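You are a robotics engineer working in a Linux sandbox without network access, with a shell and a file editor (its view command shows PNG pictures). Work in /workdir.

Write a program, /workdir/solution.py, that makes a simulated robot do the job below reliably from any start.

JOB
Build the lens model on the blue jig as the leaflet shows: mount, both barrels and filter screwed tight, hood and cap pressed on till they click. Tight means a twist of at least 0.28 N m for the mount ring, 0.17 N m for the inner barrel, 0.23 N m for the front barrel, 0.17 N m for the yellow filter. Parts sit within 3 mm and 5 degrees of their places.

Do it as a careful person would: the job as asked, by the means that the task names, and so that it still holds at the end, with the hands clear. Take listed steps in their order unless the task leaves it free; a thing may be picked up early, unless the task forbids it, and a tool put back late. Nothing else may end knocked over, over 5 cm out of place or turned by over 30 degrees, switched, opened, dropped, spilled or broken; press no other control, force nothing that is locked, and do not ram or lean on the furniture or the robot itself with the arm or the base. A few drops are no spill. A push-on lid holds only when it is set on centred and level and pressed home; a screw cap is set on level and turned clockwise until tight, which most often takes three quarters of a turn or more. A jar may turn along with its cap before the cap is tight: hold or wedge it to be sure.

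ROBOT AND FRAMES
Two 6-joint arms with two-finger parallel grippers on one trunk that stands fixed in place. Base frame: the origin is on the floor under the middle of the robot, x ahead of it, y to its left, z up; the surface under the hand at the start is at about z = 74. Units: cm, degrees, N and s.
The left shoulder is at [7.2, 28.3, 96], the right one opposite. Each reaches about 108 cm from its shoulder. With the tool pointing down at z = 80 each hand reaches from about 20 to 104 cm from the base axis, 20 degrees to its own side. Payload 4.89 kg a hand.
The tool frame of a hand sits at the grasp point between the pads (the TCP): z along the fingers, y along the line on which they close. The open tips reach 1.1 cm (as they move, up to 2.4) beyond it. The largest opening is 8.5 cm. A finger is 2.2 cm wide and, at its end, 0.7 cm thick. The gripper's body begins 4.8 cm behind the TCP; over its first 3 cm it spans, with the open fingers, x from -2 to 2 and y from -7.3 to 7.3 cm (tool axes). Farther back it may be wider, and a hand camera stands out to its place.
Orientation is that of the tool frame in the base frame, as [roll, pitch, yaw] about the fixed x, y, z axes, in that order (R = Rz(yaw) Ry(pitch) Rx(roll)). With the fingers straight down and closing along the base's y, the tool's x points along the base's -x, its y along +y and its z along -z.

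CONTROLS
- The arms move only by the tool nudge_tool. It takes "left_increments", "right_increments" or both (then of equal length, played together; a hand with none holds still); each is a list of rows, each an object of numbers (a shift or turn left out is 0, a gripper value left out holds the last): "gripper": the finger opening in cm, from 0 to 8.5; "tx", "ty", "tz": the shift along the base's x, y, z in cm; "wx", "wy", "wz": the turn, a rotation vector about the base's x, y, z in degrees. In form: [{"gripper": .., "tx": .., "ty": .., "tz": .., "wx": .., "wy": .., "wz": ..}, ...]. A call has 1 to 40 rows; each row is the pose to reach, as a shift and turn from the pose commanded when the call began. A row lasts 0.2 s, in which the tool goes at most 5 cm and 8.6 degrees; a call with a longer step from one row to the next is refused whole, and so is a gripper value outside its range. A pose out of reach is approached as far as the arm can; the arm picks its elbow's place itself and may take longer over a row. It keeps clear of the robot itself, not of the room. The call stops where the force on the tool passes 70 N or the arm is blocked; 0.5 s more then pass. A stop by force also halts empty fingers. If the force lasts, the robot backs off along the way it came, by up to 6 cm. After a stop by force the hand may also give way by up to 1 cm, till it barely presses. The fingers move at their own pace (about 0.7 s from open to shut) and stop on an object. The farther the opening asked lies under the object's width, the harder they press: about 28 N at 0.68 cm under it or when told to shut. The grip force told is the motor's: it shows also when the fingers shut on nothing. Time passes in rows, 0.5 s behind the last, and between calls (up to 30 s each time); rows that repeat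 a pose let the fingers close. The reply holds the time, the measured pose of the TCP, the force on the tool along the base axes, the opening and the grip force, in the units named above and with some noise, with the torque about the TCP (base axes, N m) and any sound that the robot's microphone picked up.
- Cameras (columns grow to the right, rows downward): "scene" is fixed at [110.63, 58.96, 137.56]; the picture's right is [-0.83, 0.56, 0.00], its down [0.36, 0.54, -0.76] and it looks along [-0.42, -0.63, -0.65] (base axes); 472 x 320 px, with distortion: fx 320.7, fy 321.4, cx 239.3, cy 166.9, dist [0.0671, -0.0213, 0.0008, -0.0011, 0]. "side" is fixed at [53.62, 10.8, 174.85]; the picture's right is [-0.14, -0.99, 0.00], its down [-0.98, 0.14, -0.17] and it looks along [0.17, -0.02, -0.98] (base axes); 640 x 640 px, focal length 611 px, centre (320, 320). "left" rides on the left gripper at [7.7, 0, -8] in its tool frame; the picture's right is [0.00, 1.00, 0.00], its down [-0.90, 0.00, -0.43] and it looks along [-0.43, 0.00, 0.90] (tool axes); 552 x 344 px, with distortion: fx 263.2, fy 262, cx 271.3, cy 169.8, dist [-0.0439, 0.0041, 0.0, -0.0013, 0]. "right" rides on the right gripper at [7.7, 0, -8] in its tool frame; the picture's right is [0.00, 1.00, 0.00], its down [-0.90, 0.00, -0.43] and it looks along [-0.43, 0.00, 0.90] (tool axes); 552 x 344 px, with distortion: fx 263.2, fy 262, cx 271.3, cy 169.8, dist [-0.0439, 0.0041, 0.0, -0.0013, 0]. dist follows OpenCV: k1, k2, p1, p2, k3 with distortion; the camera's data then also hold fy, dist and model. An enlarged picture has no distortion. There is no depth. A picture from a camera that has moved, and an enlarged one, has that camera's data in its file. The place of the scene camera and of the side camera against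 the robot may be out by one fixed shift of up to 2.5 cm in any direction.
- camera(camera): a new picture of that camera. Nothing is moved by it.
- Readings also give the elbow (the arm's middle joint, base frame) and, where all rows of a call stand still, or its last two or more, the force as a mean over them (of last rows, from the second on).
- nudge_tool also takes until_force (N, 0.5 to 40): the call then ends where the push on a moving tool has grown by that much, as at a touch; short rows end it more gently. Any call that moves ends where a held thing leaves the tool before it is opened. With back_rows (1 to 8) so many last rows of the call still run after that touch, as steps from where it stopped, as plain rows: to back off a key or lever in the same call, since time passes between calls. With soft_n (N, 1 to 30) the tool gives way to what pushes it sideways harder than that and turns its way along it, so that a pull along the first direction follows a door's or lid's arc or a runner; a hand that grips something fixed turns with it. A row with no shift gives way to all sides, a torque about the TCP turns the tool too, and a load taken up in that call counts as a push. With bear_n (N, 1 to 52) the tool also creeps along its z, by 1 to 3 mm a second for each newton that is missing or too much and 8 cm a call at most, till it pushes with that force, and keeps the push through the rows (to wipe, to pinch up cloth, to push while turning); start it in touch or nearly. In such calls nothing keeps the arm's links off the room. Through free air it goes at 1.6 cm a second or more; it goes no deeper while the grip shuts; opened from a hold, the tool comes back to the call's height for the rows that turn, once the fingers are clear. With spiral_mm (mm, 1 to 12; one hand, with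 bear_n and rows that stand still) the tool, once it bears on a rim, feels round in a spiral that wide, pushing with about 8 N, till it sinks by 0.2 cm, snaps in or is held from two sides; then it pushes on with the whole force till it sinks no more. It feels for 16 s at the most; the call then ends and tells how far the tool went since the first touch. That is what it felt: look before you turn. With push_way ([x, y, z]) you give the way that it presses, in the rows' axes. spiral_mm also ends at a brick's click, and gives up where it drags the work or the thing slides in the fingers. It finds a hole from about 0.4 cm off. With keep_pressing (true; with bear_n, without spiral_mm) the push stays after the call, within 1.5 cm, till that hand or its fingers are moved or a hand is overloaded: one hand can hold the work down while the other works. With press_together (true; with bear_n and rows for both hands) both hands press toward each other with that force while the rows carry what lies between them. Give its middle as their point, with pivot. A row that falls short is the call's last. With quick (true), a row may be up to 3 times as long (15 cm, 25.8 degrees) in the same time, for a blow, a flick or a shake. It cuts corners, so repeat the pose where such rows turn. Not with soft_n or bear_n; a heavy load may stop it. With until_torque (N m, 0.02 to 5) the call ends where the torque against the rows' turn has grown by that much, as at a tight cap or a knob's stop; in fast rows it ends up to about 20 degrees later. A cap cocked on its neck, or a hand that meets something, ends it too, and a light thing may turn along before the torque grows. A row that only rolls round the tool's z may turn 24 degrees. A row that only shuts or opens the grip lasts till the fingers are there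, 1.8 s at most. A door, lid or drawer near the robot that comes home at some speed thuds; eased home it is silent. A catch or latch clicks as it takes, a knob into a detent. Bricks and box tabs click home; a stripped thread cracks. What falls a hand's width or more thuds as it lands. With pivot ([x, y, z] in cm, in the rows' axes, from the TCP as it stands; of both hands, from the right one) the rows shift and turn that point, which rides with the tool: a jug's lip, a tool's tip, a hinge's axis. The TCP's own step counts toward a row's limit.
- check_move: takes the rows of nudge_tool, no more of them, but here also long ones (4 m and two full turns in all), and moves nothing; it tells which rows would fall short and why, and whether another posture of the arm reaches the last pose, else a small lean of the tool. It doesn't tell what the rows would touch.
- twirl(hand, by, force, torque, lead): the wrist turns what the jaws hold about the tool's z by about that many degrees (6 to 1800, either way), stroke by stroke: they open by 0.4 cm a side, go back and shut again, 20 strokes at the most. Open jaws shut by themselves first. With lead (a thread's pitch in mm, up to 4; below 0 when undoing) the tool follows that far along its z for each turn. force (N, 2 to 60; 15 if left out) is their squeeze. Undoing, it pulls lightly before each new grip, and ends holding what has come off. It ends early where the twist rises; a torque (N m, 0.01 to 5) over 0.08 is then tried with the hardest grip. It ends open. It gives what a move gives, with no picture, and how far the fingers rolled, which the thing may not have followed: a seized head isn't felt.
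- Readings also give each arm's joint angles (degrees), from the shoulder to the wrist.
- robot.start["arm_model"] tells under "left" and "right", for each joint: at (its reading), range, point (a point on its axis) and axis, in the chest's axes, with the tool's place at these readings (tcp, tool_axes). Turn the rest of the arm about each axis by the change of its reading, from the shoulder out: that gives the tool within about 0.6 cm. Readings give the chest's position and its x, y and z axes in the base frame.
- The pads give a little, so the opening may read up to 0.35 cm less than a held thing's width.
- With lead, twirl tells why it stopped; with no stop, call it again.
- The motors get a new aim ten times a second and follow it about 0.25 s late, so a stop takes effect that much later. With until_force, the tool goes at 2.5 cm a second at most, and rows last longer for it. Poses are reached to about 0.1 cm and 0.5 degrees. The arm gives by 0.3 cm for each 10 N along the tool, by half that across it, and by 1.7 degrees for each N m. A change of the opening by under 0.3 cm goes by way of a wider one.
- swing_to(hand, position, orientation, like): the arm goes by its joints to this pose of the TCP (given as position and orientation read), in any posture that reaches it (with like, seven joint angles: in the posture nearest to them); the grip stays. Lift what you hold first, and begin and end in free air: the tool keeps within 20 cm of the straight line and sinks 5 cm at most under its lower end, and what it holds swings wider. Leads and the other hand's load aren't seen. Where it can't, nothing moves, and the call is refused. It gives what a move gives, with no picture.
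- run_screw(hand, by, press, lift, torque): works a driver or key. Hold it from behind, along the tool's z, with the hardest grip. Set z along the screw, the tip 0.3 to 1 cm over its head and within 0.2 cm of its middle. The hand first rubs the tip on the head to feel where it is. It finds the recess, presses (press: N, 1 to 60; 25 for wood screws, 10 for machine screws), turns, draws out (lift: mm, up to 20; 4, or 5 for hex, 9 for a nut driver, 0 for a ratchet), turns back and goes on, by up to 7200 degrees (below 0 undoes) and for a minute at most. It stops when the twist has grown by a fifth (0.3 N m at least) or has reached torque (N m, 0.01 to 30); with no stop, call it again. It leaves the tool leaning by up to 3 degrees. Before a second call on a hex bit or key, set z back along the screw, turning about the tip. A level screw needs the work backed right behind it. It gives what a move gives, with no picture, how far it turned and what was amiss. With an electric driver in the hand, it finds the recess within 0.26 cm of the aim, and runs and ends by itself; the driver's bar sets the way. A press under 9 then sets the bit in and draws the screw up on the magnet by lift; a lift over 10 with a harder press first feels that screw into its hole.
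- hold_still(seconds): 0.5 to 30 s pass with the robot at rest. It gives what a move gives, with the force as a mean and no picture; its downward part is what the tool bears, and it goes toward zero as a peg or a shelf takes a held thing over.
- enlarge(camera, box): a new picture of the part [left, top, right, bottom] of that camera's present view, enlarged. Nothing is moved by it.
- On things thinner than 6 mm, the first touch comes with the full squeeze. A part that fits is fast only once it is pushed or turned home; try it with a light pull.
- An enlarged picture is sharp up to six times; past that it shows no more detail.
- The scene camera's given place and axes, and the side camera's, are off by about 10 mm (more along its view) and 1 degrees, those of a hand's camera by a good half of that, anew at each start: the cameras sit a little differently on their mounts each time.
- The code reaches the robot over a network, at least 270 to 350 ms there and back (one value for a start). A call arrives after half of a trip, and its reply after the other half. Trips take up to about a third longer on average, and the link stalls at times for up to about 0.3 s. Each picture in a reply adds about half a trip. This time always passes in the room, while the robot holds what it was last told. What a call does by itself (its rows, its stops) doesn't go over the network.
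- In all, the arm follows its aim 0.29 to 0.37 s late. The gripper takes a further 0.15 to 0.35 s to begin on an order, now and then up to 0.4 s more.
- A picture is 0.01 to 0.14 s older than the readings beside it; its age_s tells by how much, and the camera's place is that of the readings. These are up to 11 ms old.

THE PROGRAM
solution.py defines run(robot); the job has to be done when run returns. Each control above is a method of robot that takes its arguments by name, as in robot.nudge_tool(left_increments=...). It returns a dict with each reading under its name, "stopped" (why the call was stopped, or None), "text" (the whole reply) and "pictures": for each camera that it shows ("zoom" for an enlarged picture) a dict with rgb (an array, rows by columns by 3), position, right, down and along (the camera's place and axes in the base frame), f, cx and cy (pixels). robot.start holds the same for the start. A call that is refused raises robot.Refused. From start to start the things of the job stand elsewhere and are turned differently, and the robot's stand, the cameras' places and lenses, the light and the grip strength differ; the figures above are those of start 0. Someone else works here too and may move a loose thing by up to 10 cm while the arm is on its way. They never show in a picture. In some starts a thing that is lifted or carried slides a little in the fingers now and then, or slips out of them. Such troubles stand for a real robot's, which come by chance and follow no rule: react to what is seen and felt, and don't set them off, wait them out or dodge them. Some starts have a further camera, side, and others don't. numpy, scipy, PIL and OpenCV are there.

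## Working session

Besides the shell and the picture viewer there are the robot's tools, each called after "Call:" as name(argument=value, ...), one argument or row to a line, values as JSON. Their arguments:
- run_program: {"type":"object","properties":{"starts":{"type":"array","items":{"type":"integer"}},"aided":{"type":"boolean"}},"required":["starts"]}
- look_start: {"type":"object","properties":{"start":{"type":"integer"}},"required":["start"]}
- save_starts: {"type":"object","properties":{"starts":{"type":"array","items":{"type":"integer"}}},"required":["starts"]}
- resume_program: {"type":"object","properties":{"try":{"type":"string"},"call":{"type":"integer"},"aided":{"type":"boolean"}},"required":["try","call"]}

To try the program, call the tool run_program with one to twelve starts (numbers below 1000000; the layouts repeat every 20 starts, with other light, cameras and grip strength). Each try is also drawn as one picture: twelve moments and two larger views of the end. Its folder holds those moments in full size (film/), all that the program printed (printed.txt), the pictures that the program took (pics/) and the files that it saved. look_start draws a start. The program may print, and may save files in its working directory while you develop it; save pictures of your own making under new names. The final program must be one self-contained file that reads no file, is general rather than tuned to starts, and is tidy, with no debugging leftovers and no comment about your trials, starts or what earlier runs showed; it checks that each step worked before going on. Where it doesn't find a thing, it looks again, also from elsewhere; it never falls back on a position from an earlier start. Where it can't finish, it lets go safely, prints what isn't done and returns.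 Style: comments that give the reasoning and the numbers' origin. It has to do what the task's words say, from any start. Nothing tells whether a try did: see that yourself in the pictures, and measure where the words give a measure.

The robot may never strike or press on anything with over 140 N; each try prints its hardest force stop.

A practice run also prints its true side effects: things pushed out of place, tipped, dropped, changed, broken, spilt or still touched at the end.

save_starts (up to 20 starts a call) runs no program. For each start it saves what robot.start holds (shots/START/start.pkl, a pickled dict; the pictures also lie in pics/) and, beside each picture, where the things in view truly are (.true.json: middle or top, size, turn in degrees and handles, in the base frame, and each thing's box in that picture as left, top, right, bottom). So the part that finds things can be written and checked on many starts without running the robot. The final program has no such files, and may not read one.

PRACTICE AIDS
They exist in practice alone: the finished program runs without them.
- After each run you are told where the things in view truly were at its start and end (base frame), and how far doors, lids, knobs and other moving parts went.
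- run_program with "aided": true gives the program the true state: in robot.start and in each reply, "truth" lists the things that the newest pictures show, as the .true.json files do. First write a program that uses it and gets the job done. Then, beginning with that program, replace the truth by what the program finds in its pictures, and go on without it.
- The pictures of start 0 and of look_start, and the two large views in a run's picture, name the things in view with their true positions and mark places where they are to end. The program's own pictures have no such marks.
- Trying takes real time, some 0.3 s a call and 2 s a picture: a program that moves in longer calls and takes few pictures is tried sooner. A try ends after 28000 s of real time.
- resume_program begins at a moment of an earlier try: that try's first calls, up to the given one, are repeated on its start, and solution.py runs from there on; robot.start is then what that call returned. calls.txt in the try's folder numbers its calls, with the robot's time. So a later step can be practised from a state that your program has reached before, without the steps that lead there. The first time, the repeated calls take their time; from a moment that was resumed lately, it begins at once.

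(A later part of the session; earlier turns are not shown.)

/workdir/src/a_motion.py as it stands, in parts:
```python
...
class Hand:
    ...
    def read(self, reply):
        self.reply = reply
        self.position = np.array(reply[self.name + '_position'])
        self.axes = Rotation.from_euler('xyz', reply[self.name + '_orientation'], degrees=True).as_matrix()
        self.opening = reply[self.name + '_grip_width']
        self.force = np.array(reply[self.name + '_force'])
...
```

```bash
cd /workdir; cat > src/a_head.py <<'E'
"""Builds the lens model on the blue jig. Units are cm, degrees and N, places are in the base frame."""
from dataclasses import dataclass

import cv2
import numpy as np
from scipy.ndimage import gaussian_filter1d, maximum_filter
from scipy.optimize import least_squares, linear_sum_assignment
from scipy.spatial.transform import Rotation

UP = np.array([0.0, 0.0, 1.0])
DOWN = np.diag([-1.0, 1.0, -1.0])  # the tool's axes with the fingers straight down, closing along y

# Colours as (log green, log red/green, log blue/green) against the table's colour in the same camera,
# which takes out exposure and colour cast. The values are medians over the parts' top faces.
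COLOURS = dict(table=(-0.1, 0, 0), black=(-1.25, -0.08, 0.2), silver=(-0.1, -0.1, 0.2), white=(0.35, -0.1, 0.19),
               red=(-0.9, 0.8, 0.1), orange=(-0.38, 0.54, -0.55), yellow=(-0.05, 0.1, -1.15),
               green=(-0.35, -0.48, -0.05), brass=(-0.35, 0.12, -0.45), glass=(-1.25, -0.36, 0.3),
               blue=(-0.4, -0.6, 0.65))


@dataclass(eq=False)
class Part:
    name: str
    radius: float
    height: float
    rims: tuple          # (radius, height) of the circular edges that show from above
    faces: tuple         # (colour, inner radius, outer radius) of the top
    tips: float = 0.0    # height of the fingertips above its foot while it is held
    seat: float = 0.0    # height of its foot above the top of the jig's ring in the finished model
    travel: float = 0.0  # how far it sinks from being set on to being tight or clicked
    twist: float = 0.0   # N m that the job asks for, if it is screwed
    clicks: bool = False


JIG = Part('jig', 5.0, 1.9, ((2.59, 1.9), (2.03, 1.9)), (('blue', 3.0, 4.4), ('white', 2.1, 2.5)))
PARTS = (
    Part('mount ring', 2.7, 1.9, ((2.68, 1.4), (1.43, 1.9), (1.07, 1.35)), (('silver', 1.7, 2.6),), 0.6, -0.5, 0.0, 0.28),
    Part('small lens cell', 1.6, 2.1, ((1.58, 2.1), (1.27, 2.1)), (('glass', 0, 1.2), ('brass', 1.3, 1.55)), 1.15, 0.6),
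    Part('inner barrel', 2.0, 4.4, ((1.98, 4.4), (1.47, 4.4)), (('black', 1.0, 1.95),), 2.6, 1.0, 0.25, 0.17),
    Part('scale ring', 2.6, 1.0, ((2.59, 1.0), (2.03, 1.0)), (('white', 2.1, 2.55), ('table', 0, 1.4)), 0.2, 1.0),
    Part('focus ring', 2.75, 1.8, ((2.77, 1.8), (2.06, 1.8)), (('black', 2.1, 2.7),), 0.4, 2.0),
    Part('aperture ring', 2.65, 1.0, ((2.63, 1.0), (2.03, 1.0)), (('red', 2.1, 2.6),), 0.2, 3.8),
    Part('iris unit', 1.7, 1.6, ((1.7, 1.6), (1.17, 1.6)), (('green', 1.2, 1.65),), 0.75, 4.8),
    Part('large lens cell', 1.9, 1.6, ((1.88, 1.6), (1.6, 1.6)), (('glass', 0, 1.5), ('brass', 1.63, 1.85)), 0.65, 6.0),
    Part('front barrel', 2.5, 3.5, ((2.48, 3.5), (2.26, 3.5), (1.64, 3.1)), (('silver', 1.75, 2.45),), 1.8, 4.8, 0.25, 0.23),
    Part('yellow filter', 2.5, 1.2, ((2.49, 1.2), (1.91, 1.15)), (('yellow', 0, 1.8), ('black', 2.0, 2.45)), 0.5, 8.0, 0.2, 0.17),
    Part('lens hood', 2.85, 2.8, ((2.84, 2.8), (2.56, 2.8)), (('black', 2.55, 2.8),), 1.2, 8.7, 0.2, clicks=True),
    Part('hood cap', 2.85, 1.3, ((2.83, 1.3),), (('orange', 0, 2.7),), 0.6, 11.1, 0.15, clicks=True),
)


def turn(vector):
    return Rotation.from_rotvec(vector, degrees=True).as_matrix()


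def turn_of(matrix):
    return Rotation.from_matrix(matrix).as_rotvec(degrees=True)


def heading(degrees):
    angle = np.radians(degrees)
    return np.stack([np.cos(angle), np.sin(angle), 0 * angle], -1)


def at(point, z):
    return np.array([point[0], point[1], z], float)


def apart(a, b):
    """The distance as seen from above."""
    return np.linalg.norm(np.subtract(a, b)[..., :2], axis=-1)


def attitude(yaw, lean=0.0):
    """Tool axes. The fingers lean along the heading yaw and close level, across it."""
    return turn(yaw * UP) @ turn([0, -lean, 0]) @ DOWN


def tip_length(opening):
    """How far the fingertips stand beyond the TCP: they swing on 5.75 cm links, from 1.1 (open) to 2.4 (shut)."""
    return np.sqrt(5.75 ** 2 - (opening / 2 - 0.55) ** 2) - 3.33


def hand_shape(opening):
    """Balls (x, y, z, radius in the tool's frame) that cover the fingers, body, camera and wrist."""
    tip, side = tip_length(opening), opening / 2
    finger = [(-0.6, side + 0.35, tip - 0.6, 0.65), (0.6, side + 0.35, tip - 0.6, 0.65), (0, side + 0.4, tip - 1.9, 1.2),
              (0, side + 0.7, tip - 3.6, 1.7), (0, side / 2 + 3.0, -4.0, 2.2), (0, side / 4 + 4.0, -6.5, 2.3)]
    body = [(0, 0, -6.8, 2.6), (0, 0, -10, 4.2), (-4.5, 0, -10, 2.4), (8.3, 0, -9, 2.3), (0, 0, -15, 4.5), (0, 0, -23, 7.0)]
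    return np.array(finger + [(x, -y, z, r) for x, y, z, r in finger] + body)
E
cat > src/b_vision.py <<'E'


class View:
    """A picture of a hand camera, with the pose that the hand's calibration gives it."""

    def __init__(self, picture, hand):
        self.picture, self.hand = picture, hand
        self.size = np.array(picture['rgb'].shape[1::-1])
        self.focal = np.array([picture['f'], picture.get('fy', picture['f'])])
        self.centre = np.array([picture['cx'], picture['cy']])
        self.told_axes = Rotation.from_matrix(np.transpose([picture[k] for k in ('right', 'down', 'along')])).as_matrix()
        self.clear = np.ones(self.size[::-1], np.float32)
        for *centre, radius in hand_shape(hand.opening)[:12]:
            self.hide_ball(hand.position + hand.axes @ centre, radius + hand.doubt)

    @property
    def origin(self):
        return self.picture['position'] + self.told_axes @ self.hand.mount_error[:3]

    @property
    def axes(self):
        return self.told_axes @ turn(self.hand.mount_error[3:])

    def project(self, points):
        local = (points - self.origin) @ self.axes
        flat = local[..., :2] / np.maximum(local[..., 2:], 0.01)
        if 'dist' in self.picture:
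            # The radial terms only: the tangential ones stay under half a pixel.
            k1, k2 = self.picture['dist'][:2]
            square = np.minimum((flat ** 2).sum(-1, keepdims=True), 3.0)
            flat = flat * (1 + k1 * square + k2 * square ** 2)
        return flat * self.focal + self.centre

    def sample(self, points):
        """The colours (log, against the table's) at a grid of points, and where the view on them is clear."""
        pixels = self.project(points).astype(np.float32)
        rgb = cv2.remap(self.picture['rgb'].astype(np.float32), pixels, None, cv2.INTER_LINEAR, borderMode=cv2.BORDER_REPLICATE)
        return np.log((rgb + 8) / (self.hand.table_colour + 8)), cv2.remap(self.clear, pixels, None, cv2.INTER_NEAREST)

    def hide(self, corners):
        """Sets aside the part of the picture that a convex thing with these corners covers."""
        corners = corners[(corners - self.origin) @ self.axes[:, 2] > 1]
        if len(corners) > 2:
            cv2.fillConvexPoly(self.clear, cv2.convexHull(self.project(corners).astype(np.int32)), 0)

    def hide_ball(self, centre, radius):
        sight = (centre - self.origin) / np.linalg.norm(centre - self.origin)
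        across = np.linalg.svd(sight[None])[2][1:]
        self.hide(centre + radius * heading(np.arange(0, 360, 30))[:, :2] @ across)


def likeness(colours, name):
    """0 to 1. Shading changes brightness much and hue little; glare and blur wash out strong hues the most."""
    light, red, blue = COLOURS[name]
    spread = 0.06 + 0.3 * np.hypot(red, blue)
    green = colours[..., 1]
    return np.exp(-0.5 * (((green - light) / 0.5) ** 2 + ((colours[..., 0] - green - red) / spread) ** 2
                          + ((colours[..., 2] - green - blue) / spread) ** 2))


def grid_over(low, high, z, step):
    xs, ys = np.arange(low[0], high[0], step), np.arange(low[1], high[1], step)
    return np.stack(np.meshgrid(xs, ys, [z], indexing='ij'), -1)[:, :, 0]


def mean_over(image, weights):
    return cv2.filter2D(image.astype(np.float32), -1, (weights / weights.sum()).astype(np.float32))


def match(views, part, grid):
    """For each point of the grid, how well (0 to 1) the pictures show the part standing on it.

    Each picture is rectified onto the level of each rim. There the rim is a circle of known radius,
    so half of the score is how much of that circle has edges along it, and half is the colour of the top.
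    """
    step = grid[1, 0, 0] - grid[0, 0, 0]
    offsets = step * np.arange(-int(part.radius / step) - 2, int(part.radius / step) + 3)
    x, y = np.meshgrid(offsets, offsets, indexing='ij')
    distance, angle = np.hypot(x, y), np.arctan2(y, x)
    total, weights = 0.0, 0.02
    for view in views:
        edges = colour = 0.0
        for radius, height in part.rims[::-1]:
            colours, clear = view.sample(grid + height * UP)
            along_x, along_y = (cv2.Sobel(colours, -1, *order, scale=1 / 8) for order in ((0, 1), (1, 0)))
            # Edge directions with doubled angles, so that light-to-dark and dark-to-light count alike.
            # A slope of 0.06 a step is well above the wood's grain and counts half.
            scale = clear / ((along_x ** 2 + along_y ** 2).sum(-1) + 0.06 ** 2)
            ring = np.exp(-0.5 * ((distance - radius) / (0.6 * step)) ** 2)
            for field, phase in (((along_x ** 2 - along_y ** 2), np.cos(2 * angle)), (2 * along_x * along_y, np.sin(2 * angle))):
                edges += cv2.filter2D(scale * field.sum(-1), -1, (ring * phase / ring.sum()).astype(np.float32))
        for name, inner, outer in part.faces:
            colour += mean_over(likeness(colours, name) * clear, (distance >= inner) & (distance <= outer))
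        # Steep, unobstructed views count the most.
        steep = (view.origin[2] - grid[..., 2]) / np.linalg.norm(view.origin - grid, axis=-1)
        weight = mean_over(clear, distance <= part.radius) ** 4 * steep ** 4
        total += weight * (edges / len(part.rims) + colour / len(part.faces)) / 2
        weights += weight
    return total / weights


def best_match(view, part, near, span):
    """The score and the foot of the best match within span of a point."""
    reach = span + part.radius
    grid = grid_over(near - reach, near + reach, near[2], 0.08)
    score = np.where(apart(grid, near) <= span, match([view], part, grid), 0)
    best = np.unravel_index(score.argmax(), score.shape)
    return score[best], grid[best]


def rim_edges(view, part, foot, axes, band):
    """The sharpest edge within band of each rim, spoke by spoke: rays in the camera's axes, and the rims they belong to."""
    spokes = heading(np.arange(0, 360, 4)) @ axes.T
    offsets = np.arange(-band, band, 0.01)
    rays, rims = [], []
    for radius, height in part.rims:
        points = foot + height * axes[:, 2] + (radius + offsets)[:, None] * spokes[:, None]
        colours, clear = view.sample(points)
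        slope = np.linalg.norm(gaussian_filter1d(np.exp(colours / 2), 2.5, axis=1, order=1), axis=2)
        best = slope.argmax(1)
        sharp = clear.all(1) & (slope.max(1) > 0.006) & (best > 3) & (best < len(offsets) - 4)
        rays.append((points[sharp, best[sharp]] - view.origin) @ view.axes)
        rims.append(np.tile([radius, height], (sharp.sum(), 1)))
    return np.concatenate(rays), np.concatenate(rims)


def rim_misfit(view, edges, foot, axes):
    """By how many cm each edge lies outside its rim, if the part stands thus."""
    rays, rims = edges
    rays, origin = rays @ view.axes.T @ axes, (view.origin - foot) @ axes
    points = origin + rays * ((rims[:, 1] - origin[2]) / rays[:, 2])[:, None]
    return np.hypot(points[:, 0], points[:, 1]) - rims[:, 0]


def fit_rims(view, part, foot, axes=np.eye(3), free=2):
    """Refines a pose in its first free numbers of x, y, z and the tilts about x and y.

    Gives the foot, the axes and the share of the rims' length that has an edge within 0.4 mm.
    """
    def pose(change):
        change = np.r_[change, np.zeros(6 - free)]
        return foot + change[:3], turn(10 * change[3:]) @ axes

    change = np.zeros(free)
    for band in (0.2, 0.14, 0.12):
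        edges = rim_edges(view, part, *pose(change), band)
        change = least_squares(lambda c: np.r_[rim_misfit(view, edges, *pose(c)), 0.02 * c], change,
                               loss='cauchy', f_scale=0.025).x
    support = (abs(rim_misfit(view, edges, *pose(change))) < 0.04).sum() / (90 * len(part.rims))
    return *pose(change), support


def fit_camera(hand, views, foot):
    """Solves for the error of the camera's mounting and for the jig's axis from several views of the jig's ring."""
    hand.mount_error = np.zeros(6)
    feet = [best_match(view, JIG, foot, 3.5)[1] for view in views]
    edges = [rim_edges(view, JIG, fit_rims(view, JIG, seen, free=3)[0], np.eye(3), 0.2) for view, seen in zip(views, feet)]

    def misfit(numbers):
        hand.mount_error = numbers[:6]
        # The last term is a faint pull toward no error, for what the views leave open.
        return np.concatenate([rim_misfit(view, found, at(numbers[6:], foot[2]), np.eye(3))
                               for view, found in zip(views, edges)] + [0.01 * numbers[:6]])

    numbers = np.r_[np.zeros(6), foot[:2]]
    for scale in (0.2, 0.025, 0.025):
        numbers = least_squares(misfit, numbers, loss='cauchy', f_scale=scale).x
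        support = (abs(misfit(numbers)[:-6]) < 0.04).sum() / (90 * len(JIG.rims) * len(views))
        edges = [rim_edges(view, JIG, at(numbers[6:], foot[2]), np.eye(3), 0.14) for view in views]
    return at(numbers[6:], foot[2]), support
E
cat > work/t1.py <<'E'
import pickle, time
for f in ('a_head','b_vision'): exec(open(f'/workdir/src/{f}.py').read())
np.set_printoptions(precision=2,suppress=True,linewidth=200)
TN={'focus ring':'ribbed focus ring'}
class FH:
    def __init__(s): s.mount_error=np.zeros(6); s.doubt=0.0; s.opening=8.5
def mkview(p,h,opening=8.5):
    A=Rotation.from_matrix(np.transpose([p[k] for k in ('right','down','along')])).as_matrix()
    L=np.array([[0,1,0],[-.9029,0,-.4299],[-.4299,0,.9029]]).T
    h.axes=A@L.T; h.position=p['position']-h.axes@[7.7,0,-8]; h.opening=opening
    return View(p,h)
def load(s):
    D=pickle.load(open(f'/workdir/runs/010_start{s}/data.pkl','rb'))
    H={n:FH() for n in ('left','right')}
    for n,h in H.items():
        h.table_colour=np.median(np.concatenate([p['rgb'][:215].reshape(-1,3) for k,p in D['survey'] if k==n][:2]),0).astype(np.float32)
    return D,H
if __name__=='__main__':
  CAL=pickle.load(open('/workdir/work/cal010.pkl','rb')); E={}
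  for s in (3,4,7,9):
    D,H=load(s)
    for n,h in H.items():
        t=time.time(); vs=[mkview(p,h) for k,p in D['cal'] if k==n]
        J,sup=fit_camera(h,vs,at(D['J'],74))
        print(s,n,h.mount_error,J,round(sup,2),'|',CAL[s,n][:8],round(time.time()-t,1),[round(float(best_match(v,JIG,J,1)[0]),2) for v in vs])
    for hn,n,p,T in D['close']:
        part=[q for q in PARTS if TN.get(q.name,q.name)==n][0]
        v=mkview(p,H[hn],2*part.radius+1.4); c=at(T[n]['centre'],74)
        sc,f=best_match(v,part,c,2.5)
        others=max((best_match(v,q,c,1.5)[0],q.name) for q in PARTS if q is not part)
        f2,_,su=fit_rims(v,part,f); f3,_,su3=fit_rims(v,part,f,free=3); f5,a5,su5=fit_rims(v,part,f,free=5)
        E.setdefault(n,[]).append(f'{s} {n:18s} {sc:.2f} other {others[0]:.2f} {others[1][:8]:8s} {(f2-c)[:2]} {su:.2f} | {f3-c} {su3:.2f} | {f5-c} {turn_of(a5)[:2]} {su5:.2f} d={apart(v.origin,c):.0f}')
  for n in E: print('\n'.join(E[n]))
E
python3 work/t1.py
```

```text
3 left [ 0.34 -0.11  0.47  0.04  0.26 -0.02] [78.07 10.05 74.  ] 0.7 | [ 0.33 -0.14  0.43  0.01  0.27 -0.11 78.07 10.05] 0.5 [0.78, 0.84, 0.75, 0.87, 0.78, 0.83]
3 right [ 0.29 -0.08  0.05 -0.58 -0.17  0.18] [78.05 10.01 74.  ] 0.72 | [ 0.3  -0.1   0.08 -0.57 -0.22  0.29 78.04 10.  ] 0.6 [0.79, 0.86, 0.78, 0.79, 0.74, 0.83]
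4 left [-0.14  0.65 -0.66  0.19 -0.03 -0.37] [83.09 10.01 74.  ] 0.79 | [-0.14  0.62 -0.7   0.15 -0.05 -0.41 83.09 10.  ] 0.6 [0.82, 0.85, 0.83, 0.88, 0.8, 0.82]
4 right [ 0.34  0.12 -0.48  1.09 -0.27  0.61] [83.05  9.95 74.  ] 0.72 | [ 0.27  0.01 -0.36  0.79 -0.06  0.21 83.04  9.96] 0.6 [0.84, 0.81, 0.79, 0.81, 0.78, 0.8]
7 left [ 0.51 -0.24  0.59  0.44  0.06  0.17] [82.93 10.01 74.  ] 0.77 | [ 0.51 -0.27  0.54  0.39  0.04  0.14 82.93 10.01] 0.5 [0.81, 0.88, 0.83, 0.88, 0.73, 0.84]
7 right [ 0.3   0.35  0.59 -0.1   1.15  0.17] [82.96 10.01 74.  ] 0.76 | [ 0.35  0.24  0.62 -0.38  0.98  0.11 82.97 10.01] 0.5 [0.82, 0.82, 0.78, 0.82, 0.71, 0.83]
9 left [ 0.19  0.41  0.35  0.32 -0.32 -0.32] [73.09 10.03 74.  ] 0.78 | [ 0.19  0.41  0.41  0.35 -0.29 -0.33 73.08 10.04] 0.5 [0.8, 0.86, 0.76, 0.85, 0.78, 0.79]
9 right [-0.5  -0.34  0.12  0.05 -0.76  0.23] [73.07  9.98 74.  ] 0.73 | [-0.5  -0.35  0.14  0.08 -0.76  0.36 73.06  9.97] 0.5 [0.81, 0.82, 0.8, 0.79, 0.75, 0.85]
3 small lens cell    0.72 other 0.48 large le [0.03 0.02] 0.68 | [0.02 0.01 0.02] 0.70 | [-0.04 -0.02  0.09] [-0.37  0.7 ] 0.72 d=8
4 small lens cell    0.72 other 0.52 large le [ 0.14 -0.04] 0.68 | [ 0.13 -0.03  0.02] 0.69 | [ 0.09 -0.05  0.06] [-0.61  0.5 ] 0.71 d=7
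7 small lens cell    0.72 other 0.51 large le [-0.11  0.  ] 0.69 | [-0.11  0.01  0.01] 0.71 | [-0.13  0.    0.02] [-0.08  0.25] 0.71 d=8
9 small lens cell    0.67 other 0.50 large le [0.06 0.06] 0.62 | [ 0.07  0.05 -0.02] 0.61 | [0.02 0.09 0.04] [0.67 0.54] 0.67 d=7
3 hood cap           0.91 other 0.36 lens hoo [0.08 0.07] 0.90 | [ 0.1   0.06 -0.04] 0.89 | [ 0.21  0.01 -0.21] [-2.88  0.99] 0.86 d=8
4 hood cap           0.81 other 0.34 lens hoo [-0.02 -0.07] 0.88 | [ 0.   -0.06 -0.04] 0.87 | [ 0.07 -0.03 -0.1 ] [-2.86  1.94] 0.88 d=8
7 hood cap           0.81 other 0.21 lens hoo [-0.15  0.04] 0.90 | [-0.13  0.04 -0.03] 0.96 | [-0.1   0.03 -0.05] [ 0.   -0.15] 0.93 d=14
9 hood cap           0.89 other 0.35 lens hoo [0.08 0.07] 0.90 | [ 0.09  0.07 -0.04] 0.89 | [ 0.22  0.01 -0.22] [-3.23  0.79] 0.87 d=7
3 mount ring         0.80 other 0.62 front ba [0.   0.08] 0.56 | [-0.04  0.09  0.07] 0.57 | [0.05 0.06 0.05] [-1.01 -2.19] 0.55 d=8
4 mount ring         0.80 other 0.63 front ba [ 0.13 -0.03] 0.49 | [0.01 0.   0.21] 0.56 | [ 0.15 -0.05  0.09] [-1.47 -3.38] 0.69 d=7
7 mount ring         0.11 other 0.11 scale ri [-1.34  2.03] 0.08 | [-2.35  1.21  0.76] 0.07 | [-1.74  1.68  0.41] [ 0.61 -5.41] 0.09 d=25
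9 mount ring         0.75 other 0.60 front ba [0.08 0.01] 0.53 | [0.02 0.01 0.11] 0.50 | [0.14 0.01 0.06] [-0.04 -2.28] 0.53 d=8
3 large lens cell    0.73 other 0.53 small le [0.07 0.02] 0.52 | [ 0.35  0.12 -0.47] 0.56 | [ 0.07  0.02 -0.03] [0.18 0.31] 0.59 d=8
4 large lens cell    0.75 other 0.54 small le [ 0.12 -0.02] 0.94 | [ 0.11 -0.02  0.03] 0.97 | [ 0.06 -0.02  0.06] [0.03 1.09] 0.88 d=7
7 large lens cell    0.73 other 0.55 small le [-0.03  0.02] 0.90 | [-0.02  0.02 -0.02] 0.89 | [-0.05  0.02  0.01] [-0.   0.7] 0.83 d=8
9 large lens cell    0.73 other 0.57 small le [0.07 0.01] 0.95 | [0.07 0.01 0.  ] 0.95 | [0.03 0.01 0.02] [-0.14  0.67] 0.89 d=7
3 aperture ring      0.85 other 0.58 scale ri [0.09 0.05] 0.68 | [0.08 0.05 0.01] 0.66 | [0.08 0.05 0.02] [0.16 0.08] 0.66 d=7
4 aperture ring      0.85 other 0.59 scale ri [0.03 0.03] 0.81 | [ 0.06  0.03 -0.05] 0.83 | [ 0.06  0.03 -0.05] [-0.15 -0.02] 0.82 d=8
7 aperture ring      0.87 other 0.60 scale ri [0.01 0.04] 0.76 | [ 0.02  0.04 -0.02] 0.76 | [ 0.04  0.04 -0.04] [-0.39 -0.5 ] 0.77 d=7
9 aperture ring      0.82 other 0.58 scale ri [ 0.11 -0.01] 0.80 | [ 0.09 -0.01  0.02] 0.79 | [ 0.1  -0.01  0.01] [-0.4  -0.23] 0.81 d=8
3 yellow filter      0.88 other 0.51 focus ri [-0.02  0.01] 0.86 | [ 0.01  0.02 -0.05] 0.86 | [ 0.01  0.02 -0.04] [0.04 0.2 ] 0.85 d=8
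4 yellow filter      0.90 other 0.65 inner ba [0.11 0.05] 0.86 | [0.09 0.05 0.02] 0.87 | [0.08 0.05 0.04] [-0.21  0.35] 0.89 d=7
7 yellow filter      0.85 other 0.52 inner ba [-0.02  0.07] 0.93 | [-0.01  0.07 -0.01] 0.92 | [-0.05  0.08  0.05] [0.02 0.96] 0.91 d=7
9 yellow filter      0.87 other 0.61 inner ba [ 0.01 -0.  ] 0.89 | [ 0.02 -0.   -0.01] 0.88 | [ 0.01 -0.    0.01] [0.01 0.32] 0.89 d=7
3 ribbed focus ring  0.79 other 0.46 lens hoo [-0.02  0.14] 0.63 | [ 0.08  0.09 -0.17] 0.74 | [ 0.02  0.1  -0.09] [-0.58  0.84] 0.76 d=8
4 ribbed focus ring  0.82 other 0.46 lens hoo [0.04 0.02] 0.61 | [ 0.14 -0.02 -0.16] 0.79 | [ 0.1  -0.02 -0.12] [-0.28  0.54] 0.78 d=7
7 ribbed focus ring  0.81 other 0.45 lens hoo [-0.08 -0.01] 0.66 | [ 0.01 -0.01 -0.12] 0.75 | [-0.02 -0.02 -0.08] [-0.31  0.47] 0.74 d=8
9 ribbed focus ring  0.81 other 0.47 inner ba [0.1  0.09] 0.62 | [ 0.19  0.06 -0.17] 0.81 | [ 0.18  0.05 -0.15] [-0.16  0.21] 0.79 d=7
3 iris unit          0.79 other 0.46 small le [0.1  0.04] 0.73 | [ 0.16  0.05 -0.11] 0.68 | [0.07 0.01 0.  ] [-1.38  1.17] 0.72 d=7
4 iris unit          0.77 other 0.46 small le [ 0.18 -0.01] 0.72 | [ 0.2  -0.02 -0.03] 0.69 | [ 0.14 -0.03  0.02] [-1.23  1.15] 0.71 d=7
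7 iris unit          0.78 other 0.48 small le [-0.09  0.03] 0.71 | [-0.05  0.02 -0.06] 0.71 | [-0.06 -0.02 -0.06] [-1.69  0.35] 0.68 d=8
9 iris unit          0.75 other 0.46 small le [ 0.12 -0.02] 0.72 | [ 0.16 -0.03 -0.07] 0.69 | [ 0.13 -0.04 -0.05] [-0.74  0.63] 0.68 d=7
3 inner barrel       0.73 other 0.44 focus ri [0.04 0.07] 0.76 | [ 0.11  0.06 -0.1 ] 0.91 | [ 0.12  0.09 -0.11] [ 0.33 -0.06] 0.91 d=8
4 inner barrel       0.70 other 0.42 focus ri [0.02 0.02] 0.80 | [0.02 0.02 0.02] 0.78 | [-0.04 -0.    0.05] [-0.17  0.52] 0.81 d=7
7 inner barrel       0.66 other 0.42 focus ri [-0.09 -0.05] 0.74 | [-0.07 -0.05 -0.03] 0.81 | [-0.24 -0.21  0.05] [-2.91  2.34] 0.60 d=8
9 inner barrel       0.70 other 0.45 focus ri [ 0.03 -0.  ] 0.67 | [ 0.07 -0.02 -0.06] 0.86 | [ 0.08 -0.01 -0.07] [ 0.05 -0.08] 0.81 d=7
3 lens hood          0.77 other 0.42 focus ri [0.08 0.07] 0.57 | [ 0.1   0.06 -0.02] 0.57 | [ 0.19  0.04 -0.07] [-0.03 -0.52] 0.61 d=16
4 lens hood          0.85 other 0.50 focus ri [0.09 0.01] 0.64 | [ 0.09  0.01 -0.  ] 0.64 | [0.09 0.   0.  ] [-0.23  0.05] 0.66 d=7
7 lens hood          0.76 other 0.46 focus ri [-0.01  0.03] 0.63 | [-0.01  0.03  0.01] 0.65 | [-0.02  0.04  0.02] [0.12 0.13] 0.63 d=8
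9 lens hood          0.82 other 0.48 focus ri [0.05 0.06] 0.65 | [ 0.06  0.06 -0.01] 0.65 | [ 0.07  0.06 -0.02] [ 0.21 -0.11] 0.66 d=7
3 scale ring         0.87 other 0.51 front ba [0.   0.01] 0.95 | [ 0.    0.01 -0.  ] 0.95 | [ 0.03  0.02 -0.04] [ 0.37 -0.57] 0.96 d=8
4 scale ring         0.28 other 0.25 mount ri [-0.39  0.24] 0.34 | [-0.61  0.35  0.38] 0.32 | [-0.72  0.35  0.12] [1.62 6.38] 0.36 d=13
7 scale ring         0.90 other 0.56 front ba [-0.04  0.07] 0.96 | [-0.03  0.07 -0.02] 0.96 | [-0.01  0.07 -0.04] [ 0.37 -0.36] 0.96 d=8
9 scale ring         0.87 other 0.51 front ba [ 0.1  -0.02] 0.94 | [ 0.1  -0.02 -0.  ] 0.94 | [ 0.13 -0.01 -0.05] [ 0.21 -0.63] 0.94 d=8
3 front barrel       0.70 other 0.51 focus ri [-0.    0.06] 0.66 | [ 0.06  0.07 -0.1 ] 0.72 | [-0.14  0.02 -0.  ] [-0.66  2.44] 0.64 d=8
4 front barrel       0.73 other 0.50 inner ba [ 0.05 -0.02] 0.64 | [ 0.22 -0.04 -0.24] 0.83 | [ 0.11 -0.03 -0.15] [0.06 0.76] 0.86 d=11
7 front barrel       0.74 other 0.51 mount ri [0.06 0.03] 0.80 | [ 0.11  0.04 -0.11] 0.77 | [-0.08  0.11  0.11] [1.57 1.77] 0.70 d=7
9 front barrel       0.73 other 0.51 focus ri [-0.01 -0.01] 0.75 | [ 0.02 -0.01 -0.05] 0.76 | [-0.02 -0.03 -0.03] [-0.31  0.46] 0.74 d=8
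```

```bash
cd /workdir; cat >> src/b_vision.py <<'E'


def find_leaflet(views, grid):
    """The middle of the leaflet's foot edge, the heading in which it leans back, and the score.

    Seen on the table's level, it is a straight strip of grey paper with wood before it and at both ends.
    """
    paper = weights = 0.0
    for view in views:
        colours, clear = view.sample(grid)
        paper += clear * np.clip((colours[..., 2] - colours[..., 0]) / 0.25, 0, 1) * (colours[..., 1] > -0.9)
        weights += clear
    paper = (paper + 0.01 * 0.5) / (weights + 0.01)
    offsets = (grid[1, 0, 0] - grid[0, 0, 0]) * np.arange(-85, 86)
    points = np.stack(np.meshgrid(offsets, offsets, indexing='ij'), -1)
    found = []
    for back in np.arange(-40, 41, 1.5):
        depth, side = points @ heading(back)[:2], abs(points @ heading(back + 90)[:2]) - LEAFLET_WIDTH / 2
        score = (mean_over(paper, (abs(depth - 0.75) < 0.75) & (side < 0))
                 - mean_over(paper, (abs(depth + 0.75) < 0.75) & (side < 0)) / 2
                 - mean_over(paper, (abs(depth - 0.5) < 1) & (abs(side - 1.5) < 1.5)) / 2)
        best = np.unravel_index(score.argmax(), score.shape)
        found.append((grid[best], back, score[best]))
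    return max(found, key=lambda candidate: candidate[2])
E
sed -i 's/^JIG = Part/LEAFLET_WIDTH, LEAFLET_DEPTH, LEAFLET_HEIGHT = 42.0, 19.3, 26.5\nJIG = Part/' src/a_head.py
cat > work/t2.py <<'E'
exec(open('/workdir/work/t1.py').read().split("if __name__")[0])
CAL=pickle.load(open('/workdir/work/cal010.pkl','rb')); out=[]
for s in (3,4,7,9):
    D,H=load(s)
    for n in H: H[n].doubt=0.9
    vs=[mkview(p,H[k]) for k,p in D['survey']]
    t=time.time(); F,back,sc=find_leaflet(vs,grid_over((30,-45),(125,60),74,0.3))
    L=D['T']['leaflet']; Ft=at(L['centre'],74)-9.65*heading(L['yaw']+90)
    print(s,'leaflet',F,back,sc,'true',Ft,L['yaw']+90,time.time()-t)
    for n in H: H[n].mount_error=CAL[s,n][:6]
    b=L['yaw']+90
    for k in (2,5):
        v=vs[k]; im=v.picture['rgb'].copy(); im=(im*(0.6+0.4*v.clear[...,None])).astype(np.uint8)
        for sd in (-21,21):
            for u in np.linspace(0,1,12):
                for dep,col in ((15.3,(255,0,0)),):
                    cv2.circle(im,tuple(v.project(Ft+sd*heading(b+90)+u*(dep*heading(b)+26.5*UP)).round().astype(int).tolist()),1,col,-1)
        out.append(im)
cv2.imwrite('/workdir/work/m.png',np.vstack([np.hstack(out[0::2][:3]),np.hstack(out[1::2][:3])])[...,::-1])
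E
python3 work/t2.py
```

```text
3 leaflet [97.8  6.9 74. ] -11.5 0.56208855 true [97.3   7.08 74.  ] -10.0 1.248854398727417
4 leaflet [103.8   3.   74. ] 3.5 0.539816 true [103.07   3.23  74.  ] 4.0 1.315880298614502
7 leaflet [103.8   0.6  74. ] 2.0 0.5312178 true [103.17   1.33  74.  ] 4.0 1.2686100006103516
9 leaflet [92.7 14.7 74. ] -4.0 0.577044 true [92.17 13.77 74.  ] -4.0 1.3432211875915527
```

View /workdir/work/m.png

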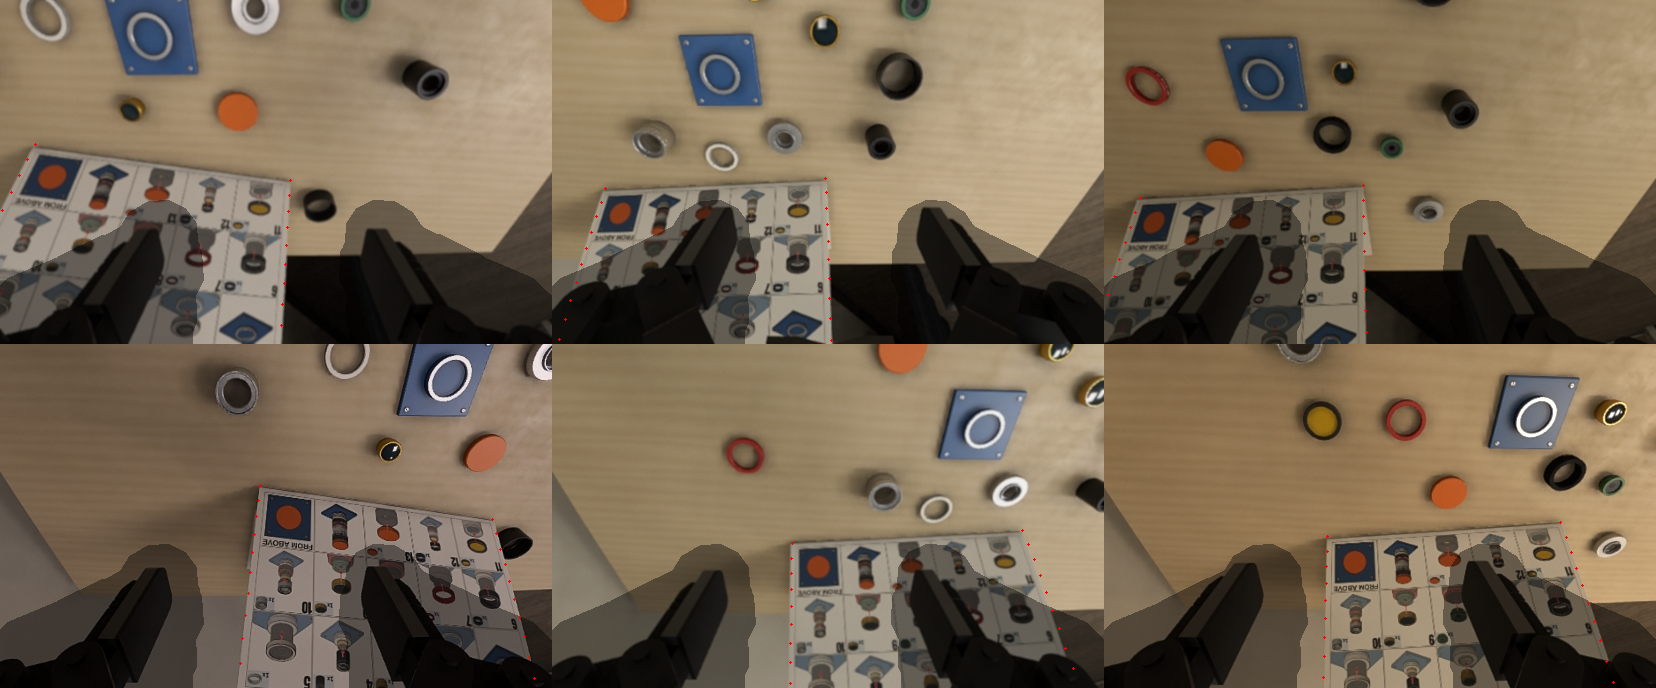

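```bash
cd /workdir; cat > work/t3.py <<'E'
exec(open('/workdir/work/t1.py').read().split("if __name__")[0])
CAL=pickle.load(open('/workdir/work/cal010.pkl','rb')); out=[]
for s in (3,4,7,9):
    D,H=load(s)
    for n in H: H[n].doubt=0.9
    vs=[mkview(p,H[k]) for k,p in D['survey']]
    G=grid_over((30,-45),(125,60),74,0.3)
    sc=match(vs,JIG,G); J=G[np.unravel_index(sc.argmax(),sc.shape)]; print(s,'jig',J,sc.max(),'next',sc[apart(G,J)>6].max())
    for n in H: H[n].mount_error=CAL[s,n][:6]; H[n].doubt=0.2
    vs=[mkview(p,H[k]) for k,p in D['survey']]
    F,b,sc=find_leaflet(vs,G)
    L=D['T']['leaflet']; Ft=at(L['centre'],74)-9.65*heading(L['yaw']+90)
    print(s,'leaflet',F,b,sc,'true',Ft,L['yaw']+90)
    C=np.array([F+sd*heading(b+90)+u for sd in (-21.3,21.3) for u in (-.3*heading(b),19.3*heading(b),16*heading(b)+26.5*UP)])
    for v in vs: v.hide(C)
    G=grid_over((30,-45),(118,58),74,0.16); t=time.time()
    for part in PARTS:
        sc=match(vs,part,G); c=at(D['T0'].get(TN.get(part.name,part.name),D['T'][TN.get(part.name,part.name)])['centre'],74)
        a=np.where(apart(G,c)<1.5,sc,0); o=np.where(apart(G,c)>3,sc,0)
        po=G[np.unravel_index(o.argmax(),o.shape)]
        who=min(D['T'].values(),key=lambda t:apart(t['centre'],po))
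        print(f'  {part.name:16s} {a.max():.2f} {(G[np.unravel_index(a.argmax(),a.shape)]-c)[:2]} other {o.max():.2f} {who["name"] if apart(who["centre"],po)<2.5 else po}')
    print(time.time()-t)
E
python3 work/t3.py
```

```text
3 jig [77.7  9.6 74. ] 0.659149094003842 next 0.5216396372766728
3 leaflet [97.8  6.9 74. ] -10.0 0.67364556 true [97.3   7.08 74.  ] -10.0
  mount ring       0.68 [-0.08  0.08] other 0.53 front barrel
  small lens cell  0.60 [-0.12  0.02] other 0.50 large lens cell
  inner barrel     0.62 [ 0.   -0.08] other 0.45 ribbed focus ring
  scale ring       0.83 [-0.1  -0.06] other 0.60 aperture ring
  focus ring       0.76 [-0.02  0.04] other 0.46 [78.   10.04 74.  ]
  aperture ring    0.68 [-0.12 -0.  ] other 0.46 yellow filter
  iris unit        0.65 [-0.06  0.04] other 0.36 ribbed focus ring
  large lens cell  0.58 [-0.2  -0.12] other 0.46 small lens cell
  front barrel     0.75 [-0.06  0.08] other 0.53 mount ring
  yellow filter    0.73 [-0.18 -0.1 ] other 0.58 ribbed focus ring
  lens hood        0.59 [-0.18 -0.02] other 0.56 ribbed focus ring
  hood cap         0.79 [-0.08 -0.06] other 0.47 ribbed focus ring
19.258085012435913
4 jig [82.8 10.5 74. ] 0.5343922413857043 next 0.38858410136342775
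4 leaflet [103.5   2.7  74. ] 3.5 0.57116705 true [103.07   3.23  74.  ] 4.0
  mount ring       0.70 [ 0.14 -0.08] other 0.50 scale ring
  small lens cell  0.51 [ 0.04 -0.1 ] other 0.58 large lens cell
  inner barrel     0.65 [-0.02 -0.02] other 0.35 front barrel
  scale ring       0.76 [ 0.02 -0.16] other 0.56 aperture ring
  focus ring       0.68 [-0.02 -0.1 ] other 0.44 [83.12  9.88 74.  ]
  aperture ring    0.75 [-0.44  0.02] other 0.44 yellow filter
  iris unit        0.63 [ 0.   -0.08] other 0.34 large lens cell
  large lens cell  0.64 [-0.06 -0.2 ] other 0.44 small lens cell
  front barrel     0.67 [-0.24 -0.16] other 0.50 mount ring
  yellow filter    0.64 [ 0.   -0.16] other 0.58 ribbed focus ring
  lens hood        0.62 [-0.02 -0.18] other 0.43 ribbed focus ring
  hood cap         0.75 [-0.4  -0.26] other 0.46 ribbed focus ring
21.940301656723022
7 jig [82.5  9.  74. ] 0.5785036394126406 next 0.4441710090415062
7 leaflet [103.5   0.9  74. ] 5.0 0.70271397 true [103.17   1.33  74.  ] 4.0
  mount ring       0.65 [-0.1   0.04] other 0.54 scale ring
  small lens cell  0.60 [-0.36 -0.06] other 0.51 large lens cell
  inner barrel     0.69 [-0.16 -0.  ] other 0.42 front barrel
  scale ring       0.88 [-0.18  0.04] other 0.61 aperture ring
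  focus ring       0.67 [-0.22 -0.22] other 0.46 [82.8   9.88 74.  ]
  aperture ring    0.82 [-0.14 -0.08] other 0.46 yellow filter
  iris unit        0.69 [-0.24 -0.06] other 0.37 large lens cell
  large lens cell  0.61 [-0.28 -0.06] other 0.50 yellow filter
  front barrel     0.73 [-0.14  0.12] other 0.55 mount ring
  yellow filter    0.71 [-0.14 -0.02] other 0.51 ribbed focus ring
  lens hood        0.64 [-0.24 -0.02] other 0.46 ribbed focus ring
  hood cap         0.83 [-0.3  -0.06] other 0.43 ribbed focus ring
23.097235441207886
9 jig [72.6 10.2 74. ] 0.5969781229120921 next 0.5900363353400129
9 leaflet [92.7 14.1 74. ] -4.0 0.676746 true [92.17 13.77 74.  ] -4.0
  mount ring       0.74 [ 0.04 -0.02] other 0.59 front barrel
  small lens cell  0.59 [ 0.02 -0.02] other 0.48 large lens cell
  inner barrel     0.72 [-0.08 -0.02] other 0.59 [71.28 40.44 74.  ]
  scale ring       0.89 [-0.04 -0.04] other 0.58 aperture ring
  focus ring       0.75 [-0.02 -0.02] other 0.50 lens hood
  aperture ring    0.79 [-0.1   0.04] other 0.45 yellow filter
  iris unit        0.69 [ 0.02 -0.08] other 0.35 ribbed focus ring
  large lens cell  0.61 [-0.1   0.12] other 0.48 small lens cell
  front barrel     0.78 [-0.06 -0.  ] other 0.45 [72.08 10.68 74.  ]
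  yellow filter    0.69 [-0.08 -0.14] other 0.52 ribbed focus ring
  lens hood        0.62 [-0.06  0.1 ] other 0.59 ribbed focus ring
  hood cap         0.79 [-0.16 -0.06] other 0.43 ribbed focus ring
23.443254947662354
```

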